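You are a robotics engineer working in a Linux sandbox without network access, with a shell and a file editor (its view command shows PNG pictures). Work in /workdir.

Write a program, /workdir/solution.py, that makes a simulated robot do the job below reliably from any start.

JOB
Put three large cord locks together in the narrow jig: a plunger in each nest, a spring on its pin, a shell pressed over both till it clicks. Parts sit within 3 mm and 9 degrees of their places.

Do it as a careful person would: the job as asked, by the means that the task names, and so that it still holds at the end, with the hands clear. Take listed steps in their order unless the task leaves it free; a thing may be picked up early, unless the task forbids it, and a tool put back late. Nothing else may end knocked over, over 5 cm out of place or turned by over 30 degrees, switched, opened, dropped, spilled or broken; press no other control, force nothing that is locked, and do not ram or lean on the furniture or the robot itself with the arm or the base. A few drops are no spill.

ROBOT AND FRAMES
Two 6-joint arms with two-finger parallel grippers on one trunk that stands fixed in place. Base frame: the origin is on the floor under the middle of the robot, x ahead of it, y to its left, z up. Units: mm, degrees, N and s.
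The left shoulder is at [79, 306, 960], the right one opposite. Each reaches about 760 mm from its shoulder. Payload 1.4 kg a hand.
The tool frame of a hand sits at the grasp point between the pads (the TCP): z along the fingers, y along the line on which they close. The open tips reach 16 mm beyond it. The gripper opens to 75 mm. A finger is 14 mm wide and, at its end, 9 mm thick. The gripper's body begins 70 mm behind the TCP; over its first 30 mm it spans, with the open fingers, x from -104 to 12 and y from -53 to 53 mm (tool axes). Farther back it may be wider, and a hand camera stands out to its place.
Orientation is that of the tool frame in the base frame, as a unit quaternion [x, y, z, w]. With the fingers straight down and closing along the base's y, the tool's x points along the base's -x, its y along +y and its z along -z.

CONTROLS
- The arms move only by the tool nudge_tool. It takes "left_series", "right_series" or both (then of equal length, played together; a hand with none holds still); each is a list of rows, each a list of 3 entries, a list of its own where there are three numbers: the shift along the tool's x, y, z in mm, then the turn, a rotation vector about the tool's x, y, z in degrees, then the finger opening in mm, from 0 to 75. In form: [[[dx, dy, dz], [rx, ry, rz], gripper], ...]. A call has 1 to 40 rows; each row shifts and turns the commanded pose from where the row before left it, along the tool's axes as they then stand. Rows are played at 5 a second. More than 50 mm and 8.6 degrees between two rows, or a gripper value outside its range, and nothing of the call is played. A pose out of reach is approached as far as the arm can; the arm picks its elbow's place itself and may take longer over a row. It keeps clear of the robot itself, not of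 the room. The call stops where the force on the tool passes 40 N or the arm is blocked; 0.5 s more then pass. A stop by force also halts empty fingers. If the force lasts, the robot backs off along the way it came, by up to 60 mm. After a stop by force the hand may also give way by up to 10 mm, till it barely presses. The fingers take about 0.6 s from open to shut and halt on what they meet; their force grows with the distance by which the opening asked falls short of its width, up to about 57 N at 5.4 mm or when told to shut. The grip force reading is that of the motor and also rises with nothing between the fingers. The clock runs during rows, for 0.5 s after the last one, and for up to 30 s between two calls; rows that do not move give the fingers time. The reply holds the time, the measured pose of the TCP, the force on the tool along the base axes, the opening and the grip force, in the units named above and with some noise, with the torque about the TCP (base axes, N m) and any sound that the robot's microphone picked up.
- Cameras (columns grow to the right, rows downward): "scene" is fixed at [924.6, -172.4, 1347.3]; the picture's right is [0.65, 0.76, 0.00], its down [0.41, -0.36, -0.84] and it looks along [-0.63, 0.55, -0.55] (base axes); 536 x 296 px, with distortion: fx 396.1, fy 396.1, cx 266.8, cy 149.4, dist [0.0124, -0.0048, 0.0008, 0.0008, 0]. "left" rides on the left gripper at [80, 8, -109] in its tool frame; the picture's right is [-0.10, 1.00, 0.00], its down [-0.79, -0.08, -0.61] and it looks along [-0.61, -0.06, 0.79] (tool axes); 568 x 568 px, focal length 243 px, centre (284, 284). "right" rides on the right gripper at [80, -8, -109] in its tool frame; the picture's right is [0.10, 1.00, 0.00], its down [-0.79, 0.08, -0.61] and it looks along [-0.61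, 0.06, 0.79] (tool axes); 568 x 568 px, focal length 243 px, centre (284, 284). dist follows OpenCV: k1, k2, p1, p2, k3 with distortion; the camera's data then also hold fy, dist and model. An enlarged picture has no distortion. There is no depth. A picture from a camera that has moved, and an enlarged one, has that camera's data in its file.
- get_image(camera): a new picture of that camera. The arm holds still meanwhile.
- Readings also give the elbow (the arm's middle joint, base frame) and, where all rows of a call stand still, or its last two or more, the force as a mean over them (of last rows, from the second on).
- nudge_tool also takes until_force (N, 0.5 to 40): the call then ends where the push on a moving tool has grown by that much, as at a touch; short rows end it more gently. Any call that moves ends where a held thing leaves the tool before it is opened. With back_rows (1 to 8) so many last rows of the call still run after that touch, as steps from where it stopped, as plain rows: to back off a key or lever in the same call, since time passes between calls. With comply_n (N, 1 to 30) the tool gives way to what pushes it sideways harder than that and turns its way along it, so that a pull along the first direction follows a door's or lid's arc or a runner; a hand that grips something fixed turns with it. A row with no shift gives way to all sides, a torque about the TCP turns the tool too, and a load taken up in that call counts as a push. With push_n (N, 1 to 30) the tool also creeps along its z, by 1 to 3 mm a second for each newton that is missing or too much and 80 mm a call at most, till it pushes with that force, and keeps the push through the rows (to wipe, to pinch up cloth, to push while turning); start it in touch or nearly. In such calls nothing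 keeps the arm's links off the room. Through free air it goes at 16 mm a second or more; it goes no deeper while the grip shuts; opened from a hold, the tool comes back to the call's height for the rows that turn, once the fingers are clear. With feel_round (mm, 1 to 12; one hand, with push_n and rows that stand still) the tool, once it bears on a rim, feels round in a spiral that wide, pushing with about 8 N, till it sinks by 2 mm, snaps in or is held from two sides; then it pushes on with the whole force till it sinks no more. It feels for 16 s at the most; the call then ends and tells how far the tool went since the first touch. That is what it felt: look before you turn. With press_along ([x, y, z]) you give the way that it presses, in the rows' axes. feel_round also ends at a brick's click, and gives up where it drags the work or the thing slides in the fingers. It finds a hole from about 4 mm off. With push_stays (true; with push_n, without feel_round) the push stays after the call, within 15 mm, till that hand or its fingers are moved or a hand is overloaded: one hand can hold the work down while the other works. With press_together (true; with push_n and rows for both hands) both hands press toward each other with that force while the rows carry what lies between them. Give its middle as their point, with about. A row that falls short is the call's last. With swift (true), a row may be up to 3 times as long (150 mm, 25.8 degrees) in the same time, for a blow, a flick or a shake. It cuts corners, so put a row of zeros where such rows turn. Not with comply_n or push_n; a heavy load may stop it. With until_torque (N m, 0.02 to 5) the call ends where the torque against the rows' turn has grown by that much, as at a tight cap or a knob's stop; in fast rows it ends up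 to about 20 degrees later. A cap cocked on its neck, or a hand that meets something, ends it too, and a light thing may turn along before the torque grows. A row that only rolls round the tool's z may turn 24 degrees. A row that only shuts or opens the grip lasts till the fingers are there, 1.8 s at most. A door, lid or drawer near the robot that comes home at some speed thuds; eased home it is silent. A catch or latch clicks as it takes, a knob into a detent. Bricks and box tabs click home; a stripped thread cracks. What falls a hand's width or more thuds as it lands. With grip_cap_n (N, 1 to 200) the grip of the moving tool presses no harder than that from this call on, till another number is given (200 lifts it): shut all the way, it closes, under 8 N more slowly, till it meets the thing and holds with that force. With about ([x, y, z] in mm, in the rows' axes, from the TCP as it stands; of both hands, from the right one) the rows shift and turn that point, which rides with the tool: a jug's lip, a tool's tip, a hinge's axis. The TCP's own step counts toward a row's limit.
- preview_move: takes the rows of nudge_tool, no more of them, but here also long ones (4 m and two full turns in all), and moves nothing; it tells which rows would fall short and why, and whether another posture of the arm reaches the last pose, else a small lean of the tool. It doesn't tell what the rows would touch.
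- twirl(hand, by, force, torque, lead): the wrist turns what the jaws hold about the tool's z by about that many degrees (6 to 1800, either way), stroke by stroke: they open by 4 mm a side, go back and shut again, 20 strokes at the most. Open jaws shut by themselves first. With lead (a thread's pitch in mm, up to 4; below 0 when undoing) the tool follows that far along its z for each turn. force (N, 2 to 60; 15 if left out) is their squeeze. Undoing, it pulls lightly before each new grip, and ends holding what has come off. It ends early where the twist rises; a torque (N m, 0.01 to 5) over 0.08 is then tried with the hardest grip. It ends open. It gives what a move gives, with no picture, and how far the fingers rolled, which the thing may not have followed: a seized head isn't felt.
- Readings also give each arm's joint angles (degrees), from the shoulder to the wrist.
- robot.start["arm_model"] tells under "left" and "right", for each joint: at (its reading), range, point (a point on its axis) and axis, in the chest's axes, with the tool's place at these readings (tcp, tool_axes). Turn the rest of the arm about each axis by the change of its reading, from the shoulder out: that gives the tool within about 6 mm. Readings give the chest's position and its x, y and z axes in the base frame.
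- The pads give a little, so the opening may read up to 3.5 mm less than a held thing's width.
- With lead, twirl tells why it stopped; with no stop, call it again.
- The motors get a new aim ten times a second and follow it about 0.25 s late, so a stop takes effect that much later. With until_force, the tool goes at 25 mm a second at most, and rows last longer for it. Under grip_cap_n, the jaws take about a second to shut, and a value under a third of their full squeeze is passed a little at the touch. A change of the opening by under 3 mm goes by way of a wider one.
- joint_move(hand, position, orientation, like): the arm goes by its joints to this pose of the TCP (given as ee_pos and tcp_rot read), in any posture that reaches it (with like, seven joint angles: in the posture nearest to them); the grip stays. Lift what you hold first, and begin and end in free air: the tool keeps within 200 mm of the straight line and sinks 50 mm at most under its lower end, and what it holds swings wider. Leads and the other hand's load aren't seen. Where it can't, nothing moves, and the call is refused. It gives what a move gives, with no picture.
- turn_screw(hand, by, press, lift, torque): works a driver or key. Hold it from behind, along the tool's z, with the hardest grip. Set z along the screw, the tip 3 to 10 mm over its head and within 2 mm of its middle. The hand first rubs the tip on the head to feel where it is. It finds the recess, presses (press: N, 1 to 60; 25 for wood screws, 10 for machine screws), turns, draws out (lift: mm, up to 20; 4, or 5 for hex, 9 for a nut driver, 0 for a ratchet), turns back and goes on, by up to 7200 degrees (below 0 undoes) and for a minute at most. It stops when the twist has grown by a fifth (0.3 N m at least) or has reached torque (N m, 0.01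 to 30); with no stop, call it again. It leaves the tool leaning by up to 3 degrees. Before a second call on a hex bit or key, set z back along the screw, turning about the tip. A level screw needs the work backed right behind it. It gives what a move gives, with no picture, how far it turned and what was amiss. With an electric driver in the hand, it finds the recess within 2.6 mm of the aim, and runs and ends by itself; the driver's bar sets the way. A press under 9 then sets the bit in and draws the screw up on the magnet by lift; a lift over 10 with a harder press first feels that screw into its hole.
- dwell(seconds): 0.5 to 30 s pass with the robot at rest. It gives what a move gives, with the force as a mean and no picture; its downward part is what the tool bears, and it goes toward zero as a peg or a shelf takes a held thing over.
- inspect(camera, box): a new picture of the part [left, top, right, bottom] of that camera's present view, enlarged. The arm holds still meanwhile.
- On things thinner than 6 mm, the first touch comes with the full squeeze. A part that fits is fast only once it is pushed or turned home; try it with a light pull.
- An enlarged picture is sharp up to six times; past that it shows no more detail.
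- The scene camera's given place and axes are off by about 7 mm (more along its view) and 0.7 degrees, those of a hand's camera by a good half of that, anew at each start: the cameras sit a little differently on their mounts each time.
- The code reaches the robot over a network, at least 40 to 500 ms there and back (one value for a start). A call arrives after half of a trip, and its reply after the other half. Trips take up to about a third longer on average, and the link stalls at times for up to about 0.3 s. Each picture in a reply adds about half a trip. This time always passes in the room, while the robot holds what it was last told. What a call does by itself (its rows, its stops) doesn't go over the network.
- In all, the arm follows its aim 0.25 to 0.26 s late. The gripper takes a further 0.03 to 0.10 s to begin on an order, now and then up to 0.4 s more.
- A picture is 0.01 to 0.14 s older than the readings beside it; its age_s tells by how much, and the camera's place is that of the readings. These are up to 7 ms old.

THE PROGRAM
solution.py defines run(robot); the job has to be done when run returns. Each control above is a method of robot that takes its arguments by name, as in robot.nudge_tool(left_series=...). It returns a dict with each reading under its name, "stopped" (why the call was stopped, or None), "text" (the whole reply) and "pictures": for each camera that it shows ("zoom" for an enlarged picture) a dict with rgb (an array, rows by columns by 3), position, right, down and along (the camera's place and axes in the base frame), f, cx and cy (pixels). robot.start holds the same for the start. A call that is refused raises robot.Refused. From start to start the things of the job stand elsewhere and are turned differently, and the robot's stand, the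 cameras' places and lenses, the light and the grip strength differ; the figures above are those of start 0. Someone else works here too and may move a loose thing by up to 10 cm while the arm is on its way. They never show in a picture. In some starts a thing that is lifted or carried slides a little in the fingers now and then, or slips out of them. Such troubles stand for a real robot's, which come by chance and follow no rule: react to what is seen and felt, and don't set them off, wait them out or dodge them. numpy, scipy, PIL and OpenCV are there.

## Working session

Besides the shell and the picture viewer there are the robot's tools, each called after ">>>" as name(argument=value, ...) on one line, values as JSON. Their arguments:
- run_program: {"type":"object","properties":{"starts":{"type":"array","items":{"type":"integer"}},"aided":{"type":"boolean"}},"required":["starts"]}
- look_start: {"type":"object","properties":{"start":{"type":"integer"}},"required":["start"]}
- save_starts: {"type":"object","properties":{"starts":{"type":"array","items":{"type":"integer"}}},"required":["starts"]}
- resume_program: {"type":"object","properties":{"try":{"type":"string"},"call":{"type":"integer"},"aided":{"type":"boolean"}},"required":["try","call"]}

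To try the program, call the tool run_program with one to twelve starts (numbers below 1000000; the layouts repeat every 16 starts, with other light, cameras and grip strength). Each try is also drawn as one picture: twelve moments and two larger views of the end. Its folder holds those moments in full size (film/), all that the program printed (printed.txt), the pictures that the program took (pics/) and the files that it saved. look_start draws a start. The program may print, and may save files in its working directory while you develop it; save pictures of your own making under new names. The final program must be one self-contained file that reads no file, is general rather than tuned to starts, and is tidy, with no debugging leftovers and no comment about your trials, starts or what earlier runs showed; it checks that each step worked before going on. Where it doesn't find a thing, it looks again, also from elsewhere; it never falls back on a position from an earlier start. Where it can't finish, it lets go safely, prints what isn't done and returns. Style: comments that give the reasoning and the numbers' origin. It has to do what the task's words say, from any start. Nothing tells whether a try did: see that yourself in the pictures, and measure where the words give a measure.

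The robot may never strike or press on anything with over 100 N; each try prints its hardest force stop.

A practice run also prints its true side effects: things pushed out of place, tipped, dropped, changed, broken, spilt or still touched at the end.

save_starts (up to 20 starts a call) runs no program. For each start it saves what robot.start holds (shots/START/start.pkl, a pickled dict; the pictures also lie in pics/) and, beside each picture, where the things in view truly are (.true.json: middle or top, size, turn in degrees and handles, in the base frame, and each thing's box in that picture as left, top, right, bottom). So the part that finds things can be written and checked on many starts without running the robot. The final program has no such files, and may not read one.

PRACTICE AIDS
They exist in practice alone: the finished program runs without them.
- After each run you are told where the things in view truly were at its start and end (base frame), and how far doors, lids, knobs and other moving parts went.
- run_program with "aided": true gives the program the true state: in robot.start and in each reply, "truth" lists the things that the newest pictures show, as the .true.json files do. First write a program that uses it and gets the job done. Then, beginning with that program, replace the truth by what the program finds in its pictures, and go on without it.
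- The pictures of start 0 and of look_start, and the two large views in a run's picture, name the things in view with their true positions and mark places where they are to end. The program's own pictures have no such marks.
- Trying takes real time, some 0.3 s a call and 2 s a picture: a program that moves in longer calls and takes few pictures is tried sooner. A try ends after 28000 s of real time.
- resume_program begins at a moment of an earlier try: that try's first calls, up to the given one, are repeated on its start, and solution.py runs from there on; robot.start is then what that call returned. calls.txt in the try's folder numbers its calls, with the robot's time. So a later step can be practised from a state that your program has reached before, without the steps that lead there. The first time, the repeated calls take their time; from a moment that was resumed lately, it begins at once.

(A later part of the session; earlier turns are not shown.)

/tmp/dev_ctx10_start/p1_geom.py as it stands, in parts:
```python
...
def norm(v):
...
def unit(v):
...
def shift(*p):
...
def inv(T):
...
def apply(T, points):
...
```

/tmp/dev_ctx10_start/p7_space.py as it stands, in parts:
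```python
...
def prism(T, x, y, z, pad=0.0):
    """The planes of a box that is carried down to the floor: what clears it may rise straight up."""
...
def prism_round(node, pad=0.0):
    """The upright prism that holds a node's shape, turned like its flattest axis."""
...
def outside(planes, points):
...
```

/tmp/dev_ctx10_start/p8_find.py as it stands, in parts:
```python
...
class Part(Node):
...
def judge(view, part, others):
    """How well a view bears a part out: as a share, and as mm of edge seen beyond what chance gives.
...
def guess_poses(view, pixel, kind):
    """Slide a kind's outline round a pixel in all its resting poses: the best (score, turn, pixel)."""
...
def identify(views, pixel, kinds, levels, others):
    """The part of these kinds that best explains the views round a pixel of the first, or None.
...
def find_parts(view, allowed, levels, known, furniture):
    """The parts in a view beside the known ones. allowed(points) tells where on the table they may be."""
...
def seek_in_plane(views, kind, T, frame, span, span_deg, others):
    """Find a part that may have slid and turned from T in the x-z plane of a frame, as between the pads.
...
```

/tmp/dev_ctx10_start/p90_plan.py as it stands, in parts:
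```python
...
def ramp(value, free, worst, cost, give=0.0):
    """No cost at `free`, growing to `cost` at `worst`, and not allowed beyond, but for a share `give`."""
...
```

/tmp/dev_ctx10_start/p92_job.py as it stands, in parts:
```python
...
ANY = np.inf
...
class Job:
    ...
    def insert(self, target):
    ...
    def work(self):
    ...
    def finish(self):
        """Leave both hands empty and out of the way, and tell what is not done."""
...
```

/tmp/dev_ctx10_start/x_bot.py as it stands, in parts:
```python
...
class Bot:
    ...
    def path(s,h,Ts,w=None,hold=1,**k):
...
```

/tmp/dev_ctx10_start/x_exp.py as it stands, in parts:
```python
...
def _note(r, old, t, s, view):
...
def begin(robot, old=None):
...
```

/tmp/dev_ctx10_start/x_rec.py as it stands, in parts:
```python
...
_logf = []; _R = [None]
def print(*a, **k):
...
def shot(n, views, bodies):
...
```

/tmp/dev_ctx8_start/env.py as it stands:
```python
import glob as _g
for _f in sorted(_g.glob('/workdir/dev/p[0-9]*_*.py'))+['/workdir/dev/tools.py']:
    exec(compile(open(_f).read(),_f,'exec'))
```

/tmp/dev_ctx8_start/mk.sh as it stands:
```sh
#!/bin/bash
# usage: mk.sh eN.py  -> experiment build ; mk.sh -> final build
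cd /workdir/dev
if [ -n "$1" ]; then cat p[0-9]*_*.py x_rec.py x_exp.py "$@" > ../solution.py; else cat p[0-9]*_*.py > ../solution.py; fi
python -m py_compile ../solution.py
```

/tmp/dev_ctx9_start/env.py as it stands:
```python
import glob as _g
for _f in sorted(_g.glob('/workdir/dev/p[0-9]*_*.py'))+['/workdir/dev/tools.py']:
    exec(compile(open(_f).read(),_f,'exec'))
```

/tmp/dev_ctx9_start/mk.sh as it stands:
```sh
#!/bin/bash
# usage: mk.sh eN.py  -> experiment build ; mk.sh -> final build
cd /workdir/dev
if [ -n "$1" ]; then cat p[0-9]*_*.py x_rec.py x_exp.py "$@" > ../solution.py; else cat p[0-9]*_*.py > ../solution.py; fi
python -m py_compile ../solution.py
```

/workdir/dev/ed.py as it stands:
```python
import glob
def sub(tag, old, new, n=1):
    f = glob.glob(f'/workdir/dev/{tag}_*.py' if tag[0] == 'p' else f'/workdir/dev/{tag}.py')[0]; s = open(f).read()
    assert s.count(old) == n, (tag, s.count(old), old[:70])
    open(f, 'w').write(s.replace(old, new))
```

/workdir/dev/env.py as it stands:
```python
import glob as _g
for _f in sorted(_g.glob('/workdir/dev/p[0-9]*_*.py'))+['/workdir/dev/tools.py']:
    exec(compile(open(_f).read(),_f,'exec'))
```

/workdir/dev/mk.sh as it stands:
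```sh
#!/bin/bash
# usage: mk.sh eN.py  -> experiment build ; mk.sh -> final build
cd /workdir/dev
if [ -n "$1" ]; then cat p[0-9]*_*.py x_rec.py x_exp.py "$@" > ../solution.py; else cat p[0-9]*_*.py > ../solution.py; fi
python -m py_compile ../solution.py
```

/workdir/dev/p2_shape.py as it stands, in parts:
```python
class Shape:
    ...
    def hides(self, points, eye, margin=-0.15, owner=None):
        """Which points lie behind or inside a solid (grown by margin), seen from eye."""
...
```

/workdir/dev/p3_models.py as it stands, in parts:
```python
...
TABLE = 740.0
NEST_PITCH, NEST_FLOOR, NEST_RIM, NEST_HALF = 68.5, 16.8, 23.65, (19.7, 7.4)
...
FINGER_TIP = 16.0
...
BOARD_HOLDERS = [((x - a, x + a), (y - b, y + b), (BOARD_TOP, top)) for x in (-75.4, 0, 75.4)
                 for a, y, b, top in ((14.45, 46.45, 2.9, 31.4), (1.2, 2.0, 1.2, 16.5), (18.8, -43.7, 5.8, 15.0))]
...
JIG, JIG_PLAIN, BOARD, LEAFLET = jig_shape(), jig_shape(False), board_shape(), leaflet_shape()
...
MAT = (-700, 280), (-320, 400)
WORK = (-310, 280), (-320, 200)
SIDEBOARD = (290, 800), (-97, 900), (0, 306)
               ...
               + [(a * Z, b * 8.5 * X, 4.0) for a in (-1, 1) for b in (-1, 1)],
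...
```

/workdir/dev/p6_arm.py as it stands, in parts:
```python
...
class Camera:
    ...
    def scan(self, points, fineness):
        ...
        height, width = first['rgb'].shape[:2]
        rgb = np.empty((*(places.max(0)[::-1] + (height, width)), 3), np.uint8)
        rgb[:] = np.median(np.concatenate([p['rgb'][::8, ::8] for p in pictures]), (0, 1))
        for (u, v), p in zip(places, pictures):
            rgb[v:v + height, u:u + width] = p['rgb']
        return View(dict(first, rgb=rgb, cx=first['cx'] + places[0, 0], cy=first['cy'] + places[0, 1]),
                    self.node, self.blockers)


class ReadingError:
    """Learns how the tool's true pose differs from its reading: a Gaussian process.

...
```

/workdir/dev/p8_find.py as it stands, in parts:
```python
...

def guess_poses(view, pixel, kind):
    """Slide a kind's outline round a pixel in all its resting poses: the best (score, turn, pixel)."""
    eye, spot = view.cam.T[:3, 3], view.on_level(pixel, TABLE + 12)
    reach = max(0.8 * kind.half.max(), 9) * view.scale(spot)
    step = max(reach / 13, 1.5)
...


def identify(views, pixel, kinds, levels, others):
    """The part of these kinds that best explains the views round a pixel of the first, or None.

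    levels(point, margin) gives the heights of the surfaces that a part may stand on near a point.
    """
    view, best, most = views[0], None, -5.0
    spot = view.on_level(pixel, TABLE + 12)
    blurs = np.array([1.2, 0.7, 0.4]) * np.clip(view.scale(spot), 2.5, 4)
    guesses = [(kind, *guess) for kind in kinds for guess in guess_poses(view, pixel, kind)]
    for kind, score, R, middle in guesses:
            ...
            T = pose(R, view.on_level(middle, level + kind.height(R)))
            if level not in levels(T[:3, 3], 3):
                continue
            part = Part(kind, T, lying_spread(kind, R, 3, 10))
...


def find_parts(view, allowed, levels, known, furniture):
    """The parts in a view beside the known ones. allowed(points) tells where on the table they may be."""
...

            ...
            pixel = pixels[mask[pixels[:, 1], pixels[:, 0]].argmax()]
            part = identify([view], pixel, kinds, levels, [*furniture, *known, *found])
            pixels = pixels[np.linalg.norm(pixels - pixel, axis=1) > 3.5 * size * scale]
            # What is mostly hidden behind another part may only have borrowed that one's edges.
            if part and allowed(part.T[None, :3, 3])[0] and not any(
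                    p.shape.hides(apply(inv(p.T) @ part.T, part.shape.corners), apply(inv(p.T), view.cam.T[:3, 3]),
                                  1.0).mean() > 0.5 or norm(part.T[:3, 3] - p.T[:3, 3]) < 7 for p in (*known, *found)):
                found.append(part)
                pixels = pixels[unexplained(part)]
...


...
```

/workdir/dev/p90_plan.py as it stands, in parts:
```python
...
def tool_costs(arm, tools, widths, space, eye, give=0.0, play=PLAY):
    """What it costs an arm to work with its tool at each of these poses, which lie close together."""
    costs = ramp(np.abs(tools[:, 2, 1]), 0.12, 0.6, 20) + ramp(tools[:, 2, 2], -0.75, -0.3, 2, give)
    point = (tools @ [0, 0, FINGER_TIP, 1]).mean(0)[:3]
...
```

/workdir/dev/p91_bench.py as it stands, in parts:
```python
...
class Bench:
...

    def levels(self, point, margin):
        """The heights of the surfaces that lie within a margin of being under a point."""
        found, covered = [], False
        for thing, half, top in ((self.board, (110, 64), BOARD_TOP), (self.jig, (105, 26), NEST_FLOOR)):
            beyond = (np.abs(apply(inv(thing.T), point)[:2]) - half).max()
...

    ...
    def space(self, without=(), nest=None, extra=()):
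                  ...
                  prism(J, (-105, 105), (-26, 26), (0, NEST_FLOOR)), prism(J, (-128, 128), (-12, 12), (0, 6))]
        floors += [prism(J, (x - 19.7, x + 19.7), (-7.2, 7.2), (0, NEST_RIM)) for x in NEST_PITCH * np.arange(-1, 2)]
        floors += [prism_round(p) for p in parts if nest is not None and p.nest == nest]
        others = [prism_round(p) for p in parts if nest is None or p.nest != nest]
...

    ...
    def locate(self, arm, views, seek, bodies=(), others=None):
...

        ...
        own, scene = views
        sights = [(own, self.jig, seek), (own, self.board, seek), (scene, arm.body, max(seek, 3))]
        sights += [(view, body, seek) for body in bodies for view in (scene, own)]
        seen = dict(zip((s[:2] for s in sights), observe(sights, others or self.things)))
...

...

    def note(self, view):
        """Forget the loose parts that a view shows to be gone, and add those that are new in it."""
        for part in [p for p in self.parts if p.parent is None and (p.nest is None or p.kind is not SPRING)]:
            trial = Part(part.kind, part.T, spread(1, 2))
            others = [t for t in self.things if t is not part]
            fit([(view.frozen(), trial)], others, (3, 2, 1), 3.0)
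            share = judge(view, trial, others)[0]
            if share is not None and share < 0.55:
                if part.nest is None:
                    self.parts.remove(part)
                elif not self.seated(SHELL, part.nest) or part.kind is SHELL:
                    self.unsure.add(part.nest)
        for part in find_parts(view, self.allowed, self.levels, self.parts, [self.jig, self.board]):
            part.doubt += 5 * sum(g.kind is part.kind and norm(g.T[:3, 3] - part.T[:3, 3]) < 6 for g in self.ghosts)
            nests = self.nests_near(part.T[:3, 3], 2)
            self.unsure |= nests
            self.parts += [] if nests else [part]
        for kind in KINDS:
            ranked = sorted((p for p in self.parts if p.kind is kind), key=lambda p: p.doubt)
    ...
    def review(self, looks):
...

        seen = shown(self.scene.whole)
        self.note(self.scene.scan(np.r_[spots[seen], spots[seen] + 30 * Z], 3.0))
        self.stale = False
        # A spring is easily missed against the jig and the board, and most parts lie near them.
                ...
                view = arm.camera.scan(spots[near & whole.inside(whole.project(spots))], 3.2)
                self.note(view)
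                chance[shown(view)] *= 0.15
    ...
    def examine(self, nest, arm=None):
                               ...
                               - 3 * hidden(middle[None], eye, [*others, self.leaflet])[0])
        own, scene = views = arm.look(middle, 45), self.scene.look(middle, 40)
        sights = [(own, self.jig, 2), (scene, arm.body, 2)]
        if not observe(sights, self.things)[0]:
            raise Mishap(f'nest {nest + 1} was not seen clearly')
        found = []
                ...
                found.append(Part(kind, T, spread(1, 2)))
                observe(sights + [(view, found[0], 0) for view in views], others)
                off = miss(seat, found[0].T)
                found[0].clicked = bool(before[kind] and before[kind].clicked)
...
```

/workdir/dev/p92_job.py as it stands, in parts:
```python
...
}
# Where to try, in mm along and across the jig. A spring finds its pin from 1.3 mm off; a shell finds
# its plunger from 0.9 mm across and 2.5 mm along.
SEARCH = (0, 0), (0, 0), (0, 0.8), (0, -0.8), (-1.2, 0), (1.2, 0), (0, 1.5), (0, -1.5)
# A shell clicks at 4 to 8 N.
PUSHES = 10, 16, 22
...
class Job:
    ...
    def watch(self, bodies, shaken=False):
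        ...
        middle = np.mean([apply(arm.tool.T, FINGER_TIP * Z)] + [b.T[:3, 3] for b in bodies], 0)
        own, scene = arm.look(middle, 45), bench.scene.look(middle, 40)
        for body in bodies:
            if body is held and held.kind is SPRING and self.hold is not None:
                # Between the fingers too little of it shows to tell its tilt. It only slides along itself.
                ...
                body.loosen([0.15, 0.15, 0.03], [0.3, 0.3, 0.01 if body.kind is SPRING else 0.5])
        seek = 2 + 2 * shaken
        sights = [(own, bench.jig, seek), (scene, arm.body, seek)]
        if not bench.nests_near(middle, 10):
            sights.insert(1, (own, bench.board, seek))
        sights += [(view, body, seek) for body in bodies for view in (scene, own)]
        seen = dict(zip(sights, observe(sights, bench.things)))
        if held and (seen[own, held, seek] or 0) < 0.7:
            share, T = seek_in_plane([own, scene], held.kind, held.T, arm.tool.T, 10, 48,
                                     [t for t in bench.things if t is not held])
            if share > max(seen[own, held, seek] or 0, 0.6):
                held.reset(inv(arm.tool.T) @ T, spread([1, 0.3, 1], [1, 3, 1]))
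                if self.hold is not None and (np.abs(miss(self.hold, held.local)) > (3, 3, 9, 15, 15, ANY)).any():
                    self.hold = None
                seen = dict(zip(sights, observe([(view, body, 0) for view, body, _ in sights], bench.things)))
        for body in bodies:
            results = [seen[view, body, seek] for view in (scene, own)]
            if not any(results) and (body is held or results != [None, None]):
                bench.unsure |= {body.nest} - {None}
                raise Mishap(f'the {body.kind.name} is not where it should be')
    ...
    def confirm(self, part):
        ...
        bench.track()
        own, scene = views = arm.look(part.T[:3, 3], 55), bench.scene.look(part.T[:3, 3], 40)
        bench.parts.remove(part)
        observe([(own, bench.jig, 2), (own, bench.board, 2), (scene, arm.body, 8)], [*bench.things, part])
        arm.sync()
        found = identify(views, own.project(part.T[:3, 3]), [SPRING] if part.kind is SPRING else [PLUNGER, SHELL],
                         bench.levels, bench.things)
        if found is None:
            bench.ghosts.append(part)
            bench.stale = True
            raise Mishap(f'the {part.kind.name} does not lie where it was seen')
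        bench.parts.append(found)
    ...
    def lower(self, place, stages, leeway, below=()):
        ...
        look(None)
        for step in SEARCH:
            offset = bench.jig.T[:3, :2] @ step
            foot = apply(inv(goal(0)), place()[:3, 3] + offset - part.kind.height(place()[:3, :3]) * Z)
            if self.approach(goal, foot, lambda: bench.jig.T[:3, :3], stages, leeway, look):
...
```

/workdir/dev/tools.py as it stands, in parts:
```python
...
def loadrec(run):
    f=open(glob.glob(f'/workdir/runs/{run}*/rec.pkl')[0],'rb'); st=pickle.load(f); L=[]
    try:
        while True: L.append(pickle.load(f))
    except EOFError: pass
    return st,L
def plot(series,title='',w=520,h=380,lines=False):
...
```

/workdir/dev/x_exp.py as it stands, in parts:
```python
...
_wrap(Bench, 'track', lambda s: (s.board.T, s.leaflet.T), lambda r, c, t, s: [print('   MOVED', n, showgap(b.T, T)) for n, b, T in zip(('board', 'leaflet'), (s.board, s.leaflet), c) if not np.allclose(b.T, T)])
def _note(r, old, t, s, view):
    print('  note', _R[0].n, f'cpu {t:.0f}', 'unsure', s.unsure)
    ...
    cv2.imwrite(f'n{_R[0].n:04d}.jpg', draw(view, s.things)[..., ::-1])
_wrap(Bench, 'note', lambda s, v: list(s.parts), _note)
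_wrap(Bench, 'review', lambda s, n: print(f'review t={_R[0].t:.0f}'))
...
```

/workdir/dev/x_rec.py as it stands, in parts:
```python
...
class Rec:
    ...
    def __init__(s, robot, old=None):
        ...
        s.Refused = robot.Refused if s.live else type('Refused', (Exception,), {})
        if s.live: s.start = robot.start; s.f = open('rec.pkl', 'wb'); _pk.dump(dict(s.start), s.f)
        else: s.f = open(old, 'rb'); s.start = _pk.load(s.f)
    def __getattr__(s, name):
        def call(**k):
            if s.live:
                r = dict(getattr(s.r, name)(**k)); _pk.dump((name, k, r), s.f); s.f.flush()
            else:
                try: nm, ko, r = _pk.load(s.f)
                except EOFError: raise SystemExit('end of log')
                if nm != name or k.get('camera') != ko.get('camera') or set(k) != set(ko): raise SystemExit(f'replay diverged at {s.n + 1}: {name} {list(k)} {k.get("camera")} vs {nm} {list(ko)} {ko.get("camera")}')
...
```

```bash
cd /workdir/dev; python - <<'EOF'
from ed import sub
# --- watch
sub('p92', '''        seek = 2 + 2 * shaken
        sights = [(own, bench.jig, seek), (scene, arm.body, seek)]
        if not bench.nests_near(middle, 10):
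            sights.insert(1, (own, bench.board, seek))
        sights += [(view, body, seek) for body in bodies for view in (scene, own)]
        seen = dict(zip(sights, observe(sights, bench.things)))
        if held and (seen[own, held, seek] or 0) < 0.7:
            share, T = seek_in_plane([own, scene], held.kind, held.T, arm.tool.T, 10, 48,
                                     [t for t in bench.things if t is not held])
            if share > max(seen[own, held, seek] or 0, 0.6):
                held.reset(inv(arm.tool.T) @ T, spread([1, 0.3, 1], [1, 3, 1]))
                if self.hold is not None and (np.abs(miss(self.hold, held.local)) > (3, 3, 9, 15, 15, ANY)).any():
                    self.hold = None
                seen = dict(zip(sights, observe([(view, body, 0) for view, body, _ in sights], bench.things)))
        for body in bodies:
            results = [seen[view, body, seek] for view in (scene, own)]
            if not any(results) and (body is held or results != [None, None]):
''', '''        seen = bench.locate(arm, views, 2 + 2 * shaken, bodies)
        if held and (support := seen[own, held] or 0) < 0.7:
            share, T = seek_in_plane(views, held.kind, held.T, arm.tool.T, 10, 48,
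                                     [t for t in bench.things if t is not held])
            # Against the white leaflet a spring shows poorly wherever it is thought to be.
            if share > max(support + 0.2 * (held.kind is SPRING), 0.6):
                held.reset(inv(arm.tool.T) @ T, spread([1, 0.3, 1], [1, 3, 1]))
                if self.hold is not None and (np.abs(miss(self.hold, held.local)) > (3, 3, 9, 15, 15, ANY)).any():
                    self.hold = None
                seen = bench.locate(arm, views, 0, bodies)
        for body in bodies:
            results = [seen[view, body] for view in views]
            if not any(results) and (body is held or results != [None, None]):
''')
sub('p92', '''        own, scene = arm.look(middle, 45), bench.scene.look(middle, 40)
        for body in bodies:
''', '''        own, scene = views = arm.look(middle, 45), bench.scene.look(middle, 40)
        for body in bodies:
''')
sub('p91', '''        sights = [(own, self.jig, seek), (own, self.board, seek), (scene, arm.body, max(seek, 3))]
''', '''        sights = [(own, self.jig, seek), (own, self.board, seek), (scene, arm.body, 1.5 * seek)]
''')
# --- confirm
sub('p92', '''        own, scene = views = arm.look(part.T[:3, 3], 55), bench.scene.look(part.T[:3, 3], 40)
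        bench.parts.remove(part)
        observe([(own, bench.jig, 2), (own, bench.board, 2), (scene, arm.body, 8)], [*bench.things, part])
        arm.sync()
        found = identify(views, own.project(part.T[:3, 3]), [SPRING] if part.kind is SPRING else [PLUNGER, SHELL],
                         bench.levels, bench.things)
''', '''        views = arm.look(part.T[:3, 3], 55), bench.scene.look(part.T[:3, 3], 40)
        bench.locate(arm, views, 4)
        arm.sync()
        shown = [p.n / max(p.whole, 1) for p in (Probe(view, part, bench.things, 2, 3.0) for view in views)]
        if max(shown) < 0.4:
            raise Mishap(f'the {part.kind.name} is hidden from both cameras')
        bench.parts.remove(part)
        found = identify(views[::1 if shown[0] > 0.7 * shown[1] else -1], part.T[:3, 3],
                         [SPRING] if part.kind is SPRING else [PLUNGER, SHELL], bench.levels, bench.things)
''')
# --- examine
sub('p91', '''        own, scene = views = arm.look(middle, 45), self.scene.look(middle, 40)
        sights = [(own, self.jig, 2), (scene, arm.body, 2)]
        if not observe(sights, self.things)[0]:
''', '''        own, _ = views = arm.look(middle, 45), self.scene.look(middle, 40)
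        if not self.locate(arm, views, 2)[own, self.jig]:
''')
sub('p91', '''                observe(sights + [(view, found[0], 0) for view in views], others)
''', '''                self.locate(arm, views, 0, found, others)
''')
# --- identify / find_parts
sub('p8', '''def guess_poses(view, pixel, kind):
    """Slide a kind's outline round a pixel in all its resting poses: the best (score, turn, pixel)."""
    eye, spot = view.cam.T[:3, 3], view.on_level(pixel, TABLE + 12)
''', '''def guess_poses(view, spot, kind):
    """Slide a kind's outline round a spot in all its resting poses: the best (score, turn, pixel)."""
    eye, pixel = view.cam.T[:3, 3], view.project(spot)
''')
sub('p8', '''def identify(views, pixel, kinds, levels, others):
    """The part of these kinds that best explains the views round a pixel of the first, or None.
''', '''def identify(views, spot, kinds, levels, others):
    """The part of these kinds that best explains the views round a spot, or None. The first view leads.
''')
sub('p8', '''    view, best, most = views[0], None, -5.0
    spot = view.on_level(pixel, TABLE + 12)
''', '''    view, best, most = views[0], None, -5.0
''')
sub('p8', 'guess_poses(view, pixel, kind)]', 'guess_poses(view, spot, kind)]')
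sub('p8', '''            if level not in levels(T[:3, 3], 3):
''', '''            if level not in levels(T[:3, 3], 3, R[2, 2] < 0.5):
''')
sub('p8', '''    levels(point, margin) gives the heights of the surfaces that a part may stand on near a point.
''', '''    levels(point, margin, lying) gives the heights of the surfaces that a part may rest on near a point.
''')
sub('p8', '''            part = identify([view], pixel, kinds, levels, [*furniture, *known, *found])
''', '''            spot = view.on_level(pixel, TABLE + 12)
            part = identify([view.crop(spot, 38)], spot, kinds, levels, [*furniture, *known, *found])
''')
sub('p91', '''    def levels(self, point, margin):
        """The heights of the surfaces that lie within a margin of being under a point."""
        found, covered = [], False
''', '''    def levels(self, point, margin, lying=False):
        """The heights of the surfaces that lie within a margin of being under a point."""
        # No part can lie in a holder or a nest, but their narrow walls look like a lying spring.
        if lying and (self.nests_near(point, 4)
                      or any(outside(prism(self.board.T, *h[:2], (0, 99)), point) < 1 for h in BOARD_HOLDERS)):
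            return []
        found, covered = [], False
''')
sub('p3', 'WORK = (-310, 280), (-320, 200)', 'WORK = (-310, 280), (-309, 200)')
sub('p91', '''    def note(self, view):
        """Forget the loose parts that a view shows to be gone, and add those that are new in it."""
        for part in [p for p in self.parts if p.parent is None and (p.nest is None or p.kind is not SPRING)]:
            trial = Part(part.kind, part.T, spread(1, 2))
            others = [t for t in self.things if t is not part]
            fit([(view.frozen(), trial)], others, (3, 2, 1), 3.0)
            share = judge(view, trial, others)[0]
            if share is not None and share < 0.55:
                if part.nest is None:
                    self.parts.remove(part)
                elif not self.seated(SHELL, part.nest) or part.kind is SHELL:
                    self.unsure.add(part.nest)
        for part in find_parts(view, self.allowed, self.levels, self.parts, [self.jig, self.board]):
            part.doubt += 5 * sum(g.kind is part.kind and norm(g.T[:3, 3] - part.T[:3, 3]) < 6 for g in self.ghosts)
            nests = self.nests_near(part.T[:3, 3], 2)
            self.unsure |= nests
            self.parts += [] if nests else [part]
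''', '''    def note(self, view, sure):
        """Forget the loose parts that a view shows to be gone, and add those that are new in it.

        The list `sure` gathers the parts that need no second check.
        """
        for part in [p for p in self.parts if p.parent is None and (p.nest is None or p.kind is not SPRING)]:
            trial, near = Part(part.kind, part.T, spread(1, 2)), view.frozen().crop(part.T[:3, 3], 30)
            others = [t for t in self.things if t is not part]
            fit([(near, trial)], others, (3, 2, 1), 3.0)
            share = None if part in sure else judge(near, trial, others)[0]
            if share is not None and share > 0.8:
                sure.append(part)
            elif share is not None and share < 0.55:
                if part.nest is None:
                    self.parts.remove(part)
                elif not self.seated(SHELL, part.nest) or part.kind is SHELL:
                    self.unsure.add(part.nest)
        for part in find_parts(view, self.allowed, self.levels, self.parts, [self.jig, self.board]):
            part.doubt += 3 * sum(g.kind is part.kind and norm(g.T[:3, 3] - part.T[:3, 3]) < 6 for g in self.ghosts)
            nests = self.nests_near(part.T[:3, 3], 2)
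            self.unsure |= nests
            self.parts += [] if nests else [part]
            sure += [part] * (part.doubt < 1.2)
''')
sub('p91', '''        seen = shown(self.scene.whole)
        self.note(self.scene.scan(np.r_[spots[seen], spots[seen] + 30 * Z], 3.0))
''', '''        seen, sure = shown(self.scene.whole), []
        self.note(self.scene.scan(np.r_[spots[seen], spots[seen] + 30 * Z], 3.0), sure)
''')
sub('p91', 'self.note(view)', 'self.note(view, sure)')
sub('x_exp', 'def _note(r, old, t, s, view):', 'def _note(r, old, t, s, view, sure):')
sub('x_exp', "lambda s, v: list(s.parts), _note", "lambda s, v, sure: list(s.parts), _note")
sub('p91', '''        floors += [prism(J, (x - 19.7, x + 19.7), (-7.2, 7.2), (0, NEST_RIM)) for x in NEST_PITCH * np.arange(-1, 2)]
''', '''        floors += [prism(J @ shift((n - 1) * NEST_PITCH, 0, 0), *np.outer(NEST_HALF, (-1, 1)), (0, NEST_RIM))
                   for n in NESTS]
''')
# --- mosaic exposure
sub('p6', '''        rgb = np.empty((*(places.max(0)[::-1] + (height, width)), 3), np.uint8)
        rgb[:] = np.median(np.concatenate([p['rgb'][::8, ::8] for p in pictures]), (0, 1))
        for (u, v), p in zip(places, pictures):
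            rgb[v:v + height, u:u + width] = p['rgb']
''', '''        rgb = np.empty((*(places.max(0)[::-1] + (height, width)), 3), np.uint8)
        rgb[:] = np.median(np.concatenate([p['rgb'][::8, ::8] for p in pictures]), (0, 1))
        done = np.zeros(rgb.shape[:2], bool)
        for (u, v), p in zip(places, pictures):
            # Each picture has its own exposure: match it to the earlier ones where they overlap.
            window = np.s_[v:v + height, u:u + width]
            shared = done[window]
            gain = (rgb[window][shared].sum(0) + 1e3) / (p['rgb'][shared].sum(0) + 1e3)
            rgb[window], done[window] = np.minimum(p['rgb'] * gain, 255), True
''')
# --- search pattern
sub('p92', '''# Where to try, in mm along and across the jig. A spring finds its pin from 1.3 mm off; a shell finds
# its plunger from 0.9 mm across and 2.5 mm along.
SEARCH = (0, 0), (0, 0), (0, 0.8), (0, -0.8), (-1.2, 0), (1.2, 0), (0, 1.5), (0, -1.5)
''', '''# Where to try, in mm outward and sideways. A spring finds its pin from 1.3 mm off; a shell finds its
# plunger from 0.9 mm across the jig and 2.5 mm along it. A blocked hand gives way outward by itself.
SEARCH = (0, 0), (-0.7, 0), (0.7, 0), (0, 0), (0, -1.2), (0, 1.2), (-1.6, 0), (1.6, 0)
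''')
sub('p92', '''        for step in SEARCH:
            offset = bench.jig.T[:3, :2] @ step
''', '''        out = unit((place()[:3, 3] - arm.chain.points[0]) * [1, 1, 0])
        if part.kind is not SPRING:
            out = bench.jig.T[:3, 1] * np.copysign(1, bench.jig.T[:3, 1] @ out)
        for outward, sideways in SEARCH:
            offset = outward * out + sideways * np.cross(Z, out)
''')
sub('p90', 'ramp(tools[:, 2, 2], -0.75, -0.3, 2, give)', 'ramp(tools[:, 2, 2], -0.75, -0.3, 3.5, give)')
# --- recordings in pieces
sub('x_rec', """if s.live: s.start = robot.start; s.f = open('rec.pkl', 'wb'); _pk.dump(dict(s.start), s.f)
        else: s.f = open(old, 'rb'); s.start = _pk.load(s.f)""", """s.k = 0; s.old = old
        if s.live: s.start = robot.start; s.f = open('rec.pkl', 'wb'); _pk.dump(dict(s.start), s.f)
        else: s.f = open(old, 'rb'); s.start = _pk.load(s.f)""")
sub('x_rec', """_pk.dump((name, k, r), s.f); s.f.flush()
""", """_pk.dump((name, k, r), s.f); s.f.flush()
                if s.f.tell() > 30e6: s.k += 1; s.f = open(f'rec.pkl.{s.k}', 'wb')
""")
sub('x_rec', """                try: nm, ko, r = _pk.load(s.f)
""", """                if not s.f.peek(1) and _os.path.exists(f'{s.old}.{s.k + 1}'): s.k += 1; s.f = open(f'{s.old}.{s.k}', 'rb')
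                try: nm, ko, r = _pk.load(s.f)
""")
sub('tools', """    f=open(glob.glob(f'/workdir/runs/{run}*/rec.pkl')[0],'rb'); st=pickle.load(f); L=[]
    try:
        while True: L.append(pickle.load(f))
    except EOFError: pass
    return st,L""", """    L=[]
    for fn in sorted(glob.glob(glob.glob(f'/workdir/runs/{run}*/rec.pkl')[0]+'*'),key=lambda s:(len(s),s)):
        f=open(fn,'rb')
        while f.peek(1): L.append(pickle.load(f))
    return L[0],L[1:]""")
EOF
cat t31.py; echo ------; cat t33.py; echo -----; cat t34.py; ls /workdir/data/*/*note*
```

```text
from env import *
RUN={k:('011' if k in(1,7) else '013' if k>13 else '012')+f'_start{k}' for k in range(16)}
def lr(k):
    f=open(f'/workdir/runs/{RUN[k]}/rec.pkl','rb'); st=pickle.load(f); L=[]
    try:
        while True: L.append(pickle.load(f))
    except EOFError: pass
    return st,L
if __name__=='__main__':
  TR={}; ims=[]; sp=[]
  for k in range(16):
    st,L=lr(k); seen={}
    for n,kw,r in L[10:]:
        for t in r.get('truth',[]):
            if 'large lock' in t['name']: seen[(t['name'],tuple(t['centre']))]=t
    TR[k]=list(seen.values()); print(k,len(seen))
    zs=[View(r['pictures']['zoom']) for n,kw,r in L[-len(seen):] if n=='inspect']
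    for t in TR[k]:
        if t['tilt']>20 or 'spring' in t['name']:
            v=min(zs,key=lambda v:norm(v.project(np.array(t['centre']))-v.size/2)); c=v.project(np.array(t['centre'])); r=75 if t['tilt']>20 else 50
            im=cv2.getRectSubPix(v.rgb,(2*r,2*r),tuple(map(float,c))); im=cv2.resize(im,None,fx=2 if r==75 else 1.2,fy=2 if r==75 else 1.2,interpolation=cv2.INTER_CUBIC)
            cv2.putText(im,f"{k} {t['name'][11:14]} {t['yaw']}" if r==75 else str(k),(2,12),0,.45,(255,255,0)); (ims if r==75 else sp).append(im)
  pickle.dump(TR,open('truth.pkl','wb')); sheet(ims,5); sheet(sp,12,'/workdir/pics/m2.png')
------
from t31 import *
import time
BN=pickle.load(open('bench.pkl','rb')); TR=pickle.load(open('truth.pkl','rb'))
def setup(k):
    st,L=lr(k); b=BN[k]; cam=Node(b['cam']); J=b['jig']
    blockers=[Node(np.eye(4),block(*CROSS_BAR)),Node(J,block(*SIDEBOARD)),Node(J@NEXT_LEAFLET,LEAFLET)]
    return st,L,b,cam,J,blockers
if __name__=='__main__':
  ims=[]
  for k in range(16):
    st,L,b,cam,J,bl=setup(k)
    v=View([r for n,kw,r in L[b['n']:] if n=='get_image'][0]['pictures']['scene'],cam,bl)
    t0=time.time(); s,lf=find_leaflet(v,J)
    tt=[t for n,kw,r in L for t in r.get('truth',[]) if t['name']=='leaflet' and apply(inv(jig_true(k)),t['centre'])[0]>-300][0]
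    T=J@inv(jig_true(k))@pose(rot(Z*tt['yaw']*DEG),[*tt['centre'][:2],740]); BN[k]['leaflet']=T
    print(k,round(s,2),showgap(lf.T,T),round(time.time()-t0,1)); ims.append(draw(v,[lf]))
  pickle.dump(BN,open('bench.pkl','wb'))
  sheet(ims,4,size=400)
-----
from t33 import *
import env
def lev(J,Bd):
    def levels(p,margin=14):
        out=[]; inside=False
        for T,half,top in((Bd,(110,64),BOARD_TOP),(J,(105,26),NEST_FLOOR)):
            d=(np.abs(apply(inv(T),p)[:2])-half).max()
            if d<margin: out.append(TABLE+top)
            inside|=d<-margin
        return out+([] if inside else [TABLE])
    return levels
def allow(J,Lf):
    def allowed(p):
        o=outside(leaflet_prism(Lf,10),p)>0; p=apply(inv(J),p); return o&(p[:,0]>WORK[0][0])&(p[:,0]<WORK[0][1])&(p[:,1]>WORK[1][0])&(p[:,1]<WORK[1][1])
    return allowed
if __name__=='__main__':
  ims=[]; tot=0
  for k in map(int,sys.argv[1:]):
    st,L,b,cam,J,bl=setup(k); bl.append(Node(b['leaflet'],LEAFLET)); fur=[Node(J,JIG_PLAIN),Node(b['board'],BOARD)]
    C=J@inv(jig_true(k))
    for (n,kw,r),t in zip(L[-9:],TR[k]):
        v=View(r['pictures']['zoom'],cam,bl); t0=time.time(); DEBUG[:]=[np.zeros(2)]
        ps=find_parts(v,allow(J,b['leaflet']),lev(J,b['board']),[],fur); out=[]
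        for p in ps:
            tt=min(TR[k],key=lambda t:norm(apply(C,t['centre'])-p.T[:3,3])); e=p.T[:3,3]-apply(C,tt['centre'])
            good=p.kind.name in tt['name'] and norm(e)<3 and abs(angle(p.T[:3,2],Z)/DEG-tt['tilt'])<10
            out.append(f"{'' if good else 'BAD '}{p.kind.name[:3]} {p.share:.2f}"+(f" {e.round(1)} t{angle(p.T[:3,2],Z)/DEG:.0f}" if not good or p.kind is SPRING and tt is t else ''))
        miss=not any(norm(p.T[:3,3]-apply(C,t['centre']))<4 for p in ps)
        bad=any('BAD' in o for o in out)
        tot+=time.time()-t0
        if miss or bad: print(k,t['name'][11:14],'MISS' if miss else '',out,len(DEBUG)-1,round(time.time()-t0,1))
        if miss or bad:
            im=draw(v,ps)
            for p in DEBUG: cv2.circle(im,tuple(int(x) for x in p),4,(255,0,255))
            cv2.putText(im,str(k),(2,12),0,.5,(255,255,0)); ims.append(im)
  if ims: sheet(ims[:15],3,f'/workdir/pics/m{sys.argv[1]}.png')
  print('time',tot)
/workdir/data/022_start0/0027_note.pkl
/workdir/data/022_start0/0361_note.pkl
/workdir/data/022_start0/0494_note.pkl
/workdir/data/022_start8/0024_note.pkl
/workdir/data/026_start24/0025_note.pkl
/workdir/data/026_start24/0398_note.pkl
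/workdir/data/026_start8/0024_note.pkl
/workdir/data/026_start8/0352_note.pkl
/workdir/data/027_start6/0025_note.pkl
/workdir/data/027_start6/0049_note.pkl
/workdir/data/027_start6/0122_note.pkl
/workdir/data/027_start6/0145_note.pkl
```

```bash
cd /workdir/dev; python - <<'EOF'
from ed import sub
sub('p91', '''        for part in [p for p in self.parts if p.parent is None and (p.nest is None or p.kind is not SPRING)]:
''', '''        for part in [p for p in self.parts if p not in sure and (p.nest is None or p.kind is not SPRING)]:
''')
sub('p91', "share = None if part in sure else judge(near, trial, others)[0]", "share = judge(near, trial, others)[0]")
sub('p91', "seen, sure = shown(self.scene.whole), []", "seen, sure = shown(self.scene.whole), [p for p in self.parts if p.parent is not None]")
EOF
cat > v1.py <<'EOF'
from snap import *
import resource
for f in snaps('note',sys.argv[1]):
    job,(view,),k=snap(f,False); B=job.bench; B.jig.shape=JIG; B.board.shape=BOARD; old=list(B.parts); t=time.process_time()
    B.note(view,[]); J=inv(B.jig.T)
    P=lambda p:f'{p.kind.name[:2]}{apply(J,p.T[:3,3]).round().astype(int)}{"" if p.T[2,2]>.5 else "L"} {p.doubt:.1f}'
    print(tag(f),view.size,f'cpu {time.process_time()-t:.0f}',resource.getrusage(0).ru_maxrss//1024,'gone',[P(p) for p in old if p not in B.parts],'new',*[P(p) for p in B.parts if p not in old],B.unsure,flush=True)
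EOF
export OMP_NUM_THREADS=1; (timeout 400 python v1.py "022 027" > /tmp/a.txt 2>&1 &); timeout 400 python v1.py 026 ; sleep 30; cat /tmp/a.txt
```

```text
026_24:25 [1578 1115] cpu 17 157 gone [] new sh[173 -76  14] 0.0 sh[-147 -130   14] 0.0 sh[  29 -230   14] 0.0 pl[ 55 -66  20] 0.0 pl[-163  -56   11] 0.0 pl[ 234 -132   11] 0.0 sp[  38 -163   17] 0.0 sp[ -30 -180   17] 0.0 sp[ -91 -241    8] 0.0 set()
026_24:398 [1578 1115] cpu 13 163 gone [] new set()
026_8:24 [1576 1314] cpu 16 182 gone [] new sh[-148 -129   14] 0.0 sh[  29 -229   14] 0.0 sh[173 -75  14] 0.0 pl[-163  -56   11] 0.0 pl[ 234 -131   11] 0.0 pl[ 55 -66  20] 0.0 sp[  38 -162   17] 0.0 sp[ -30 -179   17] 0.0 sp[ -92 -240    8] 0.0 set()
022_0:27 [2096 1096] cpu 14 186 gone [] new sh[ -50 -259   14] 0.0 sh[152 -57  14] 0.0 sh[-82 -49  14] 0.0 pl[-240 -104   11] 0.0 pl[220 -96  11] 0.0 pl[  18 -129   20] 0.0 sp[  52 -284    8] 0.0 sp[  -8 -237    8] 0.0 sp[-30 -57   8] 0.0 set()
022_0:361 [2096 1096] cpu 10 188 gone [] new set()
022_0:494 [2096 1096] cpu 10 188 gone [] new sh[ -75 -118   23]L 0.0 set()
022_8:24 [1576 1314] cpu 15 188 gone [] new sh[-148 -129   14] 0.0 sh[  29 -229   14] 0.0 sh[173 -75  14] 0.0 pl[-163  -56   11] 0.0 pl[ 234 -131   11] 0.0 pl[ 55 -66  20] 0.0 sp[  38 -162   17] 0.0 sp[ -30 -179   17] 0.0 sp[ -92 -240    8] 0.0 sp[  32 -163   12]L 0.0 set()
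027_6:25 [1576 1284] cpu 17 188 gone [] new sh[  51 -155   23] 0.0 pl[184 -99  11] 0.0 sh[ -6 -49  14] 0.0 pl[ -44 -188   20] 0.0 sh[-78 -59   6]L 0.0 pl[-181  -40   11] 0.0 sp[ -77 -172   17] 0.0 sp[-118 -287    8] 0.0 sp[-148  -64    8] 0.0 set()
027_6:49 [1576 1284] cpu 11 188 gone [] new set()Traceback (most recent call last):
  File "/workdir/dev/v1.py", line 5, in <module>
    B.note(view,[]); J=inv(B.jig.T)
    ~~~~~~^^^^^^^^^
  File "/workdir/dev/p91_bench.py", line 273, in note
    sure += [part] * (part.doubt < 1.2)
            ~~~~~~~^~~~~~~~~~~~~~~~~~~~
TypeError: can't multiply sequence by non-int of type 'numpy.bool'
```

```bash
cd /workdir/dev; python - <<'EOF'
from ed import sub
sub('p91', "            sure += [part] * (part.doubt < 1.2)\n", "            sure += [part] if part.doubt < 1.2 else []\n")
sub('p8', '''            # What is mostly hidden behind another part may only have borrowed that one's edges.
            if part and allowed(part.T[None, :3, 3])[0] and not any(
                    p.shape.hides(apply(inv(p.T) @ part.T, part.shape.corners), apply(inv(p.T), view.cam.T[:3, 3]),
                                  1.0).mean() > 0.5 or norm(part.T[:3, 3] - p.T[:3, 3]) < 7 for p in (*known, *found)):
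''', '''            if part and allowed(part.T[None, :3, 3])[0] and not any(borrows(part, p, view) for p in (*known, *found)):
''')
sub('p8', '''def find_parts(view''', '''def borrows(part, other, view):
    """Whether a part overlaps another or is mostly behind it: then it may only have borrowed that one's edges."""
    bulk = apply(part.T, np.concatenate([part.shape.corners * share for share in (0.1, 0.4, 0.7)]))
    return outside(prism_round(other), bulk).min() < 0 or hidden(
        apply(part.T, part.shape.corners), view.cam.T[:3, 3], [other], 1.0).mean() > 0.5


def find_parts(view''')
EOF
export OMP_NUM_THREADS=1; (timeout 400 python v1.py "027" > /tmp/a.txt 2>&1 &); timeout 400 python -m cProfile -o prof v1.py 022_start8 ; python -c "
import pstats; pstats.Stats('prof').sort_stats('cumtime').print_stats(22)" | cut -c1-130 | tail -28; sleep 35; cat /tmp/a.txt
```

```text
022_8:24 [1576 1314] cpu 17 171 gone [] new sh[-148 -129   14] 0.0 sh[  29 -229   14] 0.0 sh[173 -75  14] 0.0 pl[-163  -56   11] 0.0 pl[ 234 -131   11] 0.0 pl[ 55 -66  20] 0.0 sp[  38 -162   17] 0.0 sp[ -30 -179   17] 0.0 sp[ -92 -240    8] 0.0 set()
   Ordered by: cumulative time
   List reduced from 2448 to 22 due to restriction <22>

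   ncalls  tottime  percall  cumtime  percall filename:lineno(function)
    400/1    0.022    0.000   18.750   18.750 {built-in method builtins.exec}
        1    0.000    0.000   18.750   18.750 v1.py:1(<module>)
        1    0.000    0.000   17.285   17.285 /workdir/dev/p91_bench.py:251(note)
        1    0.010    0.010   17.285   17.285 /workdir/dev/p8_find.py:159(find_parts)
       40    0.008    0.000   16.584    0.415 /workdir/dev/p8_find.py:126(identify)
       50    1.189    0.024   12.985    0.260 /workdir/dev/p8_find.py:103(guess_poses)
     1830    0.734    0.000    7.954    0.004 /workdir/dev/p4_fit.py:166(agreement)
   108537    4.502    0.000    4.502    0.000 {method 'reduce' of 'numpy.ufunc' objects}
     1830    0.830    0.000    4.322    0.002 /workdir/dev/p4_fit.py:157(edge_field)
     3630    0.018    0.000    2.980    0.001 {method 'mean' of 'numpy.ndarray' objects}
       98    0.082    0.001    2.593    0.026 /workdir/dev/p4_fit.py:265(fit)
      490    0.166    0.000    2.529    0.005 /workdir/dev/p4_fit.py:191(__init__)
     2320    0.565    0.000    2.052    0.001 /workdir/dev/p2_shape.py:70(samples)
     2496    0.566    0.000    1.801    0.001 /workdir/dev/p4_fit.py:129(inside)
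    11952    1.110    0.000    1.760    0.000 /workdir/dev/p2_shape.py:51(hides)
      670    0.062    0.000    1.666    0.002 /workdir/dev/p4_fit.py:142(wires)
      300    0.002    0.000    1.663    0.006 /workdir/dev/p2_shape.py:48(probe)
      580    0.009    0.000    1.473    0.003 /workdir/dev/p4_fit.py:178(blocked)
     1208    0.049    0.000    1.469    0.001 /workdir/dev/p4_fit.py:53(hidden)
    482/2    0.011    0.000    1.427    0.714 <frozen importlib._bootstrap>:1349(_find_and_load)
    481/2    0.005    0.000    1.427    0.713 <frozen importlib._bootstrap>:1304(_find_and_load_unlocked)


027_6:25 [1576 1284] cpu 17 170 gone [] new sh[  51 -155   23] 0.0 pl[184 -99  11] 0.0 sh[ -6 -49  14] 0.0 pl[ -44 -188   20] 0.0 sh[-78 -59   6]L 0.0 pl[-181  -40   11] 0.0 sp[ -77 -172   17] 0.0 sp[-118 -287    8] 0.0 sp[-148  -64    8] 0.0 set()
027_6:49 [1576 1284] cpu 11 175 gone [] new set()
027_6:122 [1576 1284] cpu 11 183 gone [] new set()
027_6:145 [1576 1284] cpu 12 183 gone [] new set()
027_6:145 [1576 1284] cpu 14 188 gone [] new set()
```

```bash
cd /workdir/dev; cat > e20.py <<'EOF'
class _Enough(BaseException): pass
def limited(job, seconds, setbacks):
    real = Job.advance
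    def adv(s):
        if _R[0].t > seconds or sum(s.setbacks.values()) > setbacks: print('LIMIT'); _b.print('LIMIT'); raise _Enough()
        return real(s)
    Job.advance = adv
    try: job.work()
    except _Enough: pass
    job.finish()
    import resource
    print('END', _R[0].n, _R[0].t); _b.print('calls', _R[0].n, 'time', _R[0].t, 'setbacks', dict(job.setbacks), 'MB', resource.getrusage(0).ru_maxrss // 1024, 'cpu', round(_time.process_time()))
def run(robot, old=None):
    limited(begin(robot, old), 1500, 7)
EOF
python - <<'EOF'
from ed import sub
sub('x_exp', """    shot(_R[0].n, sorted(views""", """    if arm is not None and arm.mount.cov is not None and len(views) > 1 and any(not isinstance(b, Part) for b in bodies):
        los = unit(FINGER_TIP * Z - arm.mount.local[:3, 3]); _M.setdefault(arm, arm.mount.prior[:3, 3]); _logf[0].seek(_logf[0].tell() - 1)
        print(f' m{(arm.mount.local[:3, 3] - _M[arm]) @ los:.1f}{(arm.mount.local[:3, :3] @ arm.camera.node.local[:3, 3]) @ los:+.1f}')
    shot(_R[0].n, sorted(views""")
sub('x_exp', "_J = [None]", "_J = [None]; _M = {}")
EOF
./mk.sh e20.py
```

```text
(no output)
```

>>> run_program(starts=[22,20])

```text
start 22: the program ran to its end; ended at 1240 s after 648 calls; force stops 0; side effects: none; picture: runs/028_start22/film.png
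truly, at the start (base frame, mm): large lock plunger middle [645.0, -197.0, 752.0], turned 176.0 degrees; large lock plunger middle [421.0, -99.0, 761.0], turned 19.0 degrees; large lock spring middle [300.0, -117.0, 748.0], turned -51.0 degrees; large lock plunger middle [429.0, 101.0, 752.0], turned -120.0 degrees; large lock shell middle [511.0, -143.0, 763.0], turned -151.0 degrees; large lock shell middle [488.0, 16.0, 746.0], turned -45.0 degrees; large lock shell middle [546.0, -28.0, 754.0], turned 73.0 degrees; buckle socket half middle [241.0, 152.0, 746.0], turned -43.0 degrees; buckle prong half middle [176.0, 85.0, 746.0], turned -53.0 degrees; lock parts board middle [488.0, -95.0, 756.0], turned -45.0 degrees; buckle socket half middle [176.0, 217.0, 746.0], turned -37.0 degrees
truly, at the end (base frame, mm): large lock plunger middle [537.0, 50.0, 770.0], turned 135.0 degrees; large lock shell middle [585.0, 2.0, 779.0], turned 136.0 degrees; large lock shell middle [537.0, 50.0, 779.0], turned 135.0 degrees; large lock shell middle [633.0, -46.0, 779.0], turned -45.0 degrees; leaflet middle [377.0, 483.0, 873.0], turned -45.0 degrees; buckle socket half middle [111.0, 282.0, 746.0], turned -40.0 degrees; buckle socket half middle [176.0, 217.0, 746.0], turned -37.0 degrees
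truly, parts that move: first sideboard drawer slides from 0 (shut) to 300 (open) mm: 0 at the start, 0 to 0 on the way, 0 at the end; first sideboard door turns from 0 (shut) to 88 (open) degrees: 0 at the start, 0 to 0 on the way, 0 at the end
[112] Setback: the shell does not lie where it was seen
[501] Setback: the shell is hidden from both cameras
[508] Setback: the shell is hidden from both cameras
[648] All three cord locks are put together.
calls 648 time 1239.7 setbacks {2: 1, 0: 2} MB 277 cpu 386

start 20: the program ran to its end; ended at 1360 s after 728 calls; force stops 1, the hardest at 40 N; side effects: none; picture: runs/028_start20/film.png
truly, at the start (base frame, mm): large lock plunger middle [407.0, -82.0, 752.0], turned -172.0 degrees; large lock plunger middle [662.0, -135.0, 752.0], turned -60.0 degrees; large lock plunger middle [543.0, 65.0, 752.0], turned 114.0 degrees; large lock spring middle [332.0, 98.0, 748.0], turned -107.0 degrees; large lock shell middle [367.0, 1.0, 754.0], turned -157.0 degrees; large lock shell middle [518.0, -198.0, 754.0], turned 139.0 degrees; large lock shell middle [512.0, 105.0, 754.0], turned 170.0 degrees; buckle socket half middle [276.0, 187.0, 746.0], turned -43.0 degrees; buckle prong half middle [211.0, 120.0, 746.0], turned -53.0 degrees; buckle socket half middle [211.0, 253.0, 746.0], turned -37.0 degrees; lock parts board middle [523.0, -59.0, 756.0], turned -45.0 degrees; buckle prong half middle [146.0, 185.0, 746.0], turned -51.0 degrees; buckle socket half middle [146.0, 318.0, 746.0], turned -40.0 degrees; leaflet middle [413.0, 519.0, 873.0], turned -45.0 degrees
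truly, at the end (base frame, mm): large lock spring middle [572.0, 86.0, 781.0], turned -56.0 degrees; large lock plunger middle [572.0, 85.0, 770.0], turned -45.0 degrees; large lock shell middle [620.0, 38.0, 779.0], turned 136.0 degrees; large lock shell middle [572.0, 85.0, 779.0], turned 136.0 degrees; large lock shell middle [669.0, -11.0, 779.0], turned 136.0 degrees; leaflet middle [413.0, 519.0, 873.0], turned -45.0 degrees; buckle socket half middle [146.0, 318.0, 746.0], turned -40.0 degrees; buckle socket half middle [211.0, 253.0, 746.0], turned -37.0 degrees; buckle socket half middle [276.0, 187.0, 746.0], turned -43.0 degrees; buckle prong half middle [146.0, 185.0, 746.0], turned -51.0 degrees
truly, parts that move: first sideboard drawer slides from 0 (shut) to 300 (open) mm: 0 at the start, 0 to 0 on the way, 0 at the end; first sideboard door turns from 0 (shut) to 88 (open) degrees: 0 at the start, 0 to 0 on the way, 0 at the end
[110] Setback: the left arm was stopped: stopped in row 6 (left hand): the force on the tool passed its limit at 40 N (the readings are from after the stop); the commanded pose is now the measured one
[121] Setback: the spring has turned in the fingers
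[125] Setback: no place was found to put the spring
[286] Setback: the plunger does not lie where it was seen
[728] All three cord locks are put together.
calls 728 time 1359.8 setbacks {2: 3, 1: 1} MB 277 cpu 438
```

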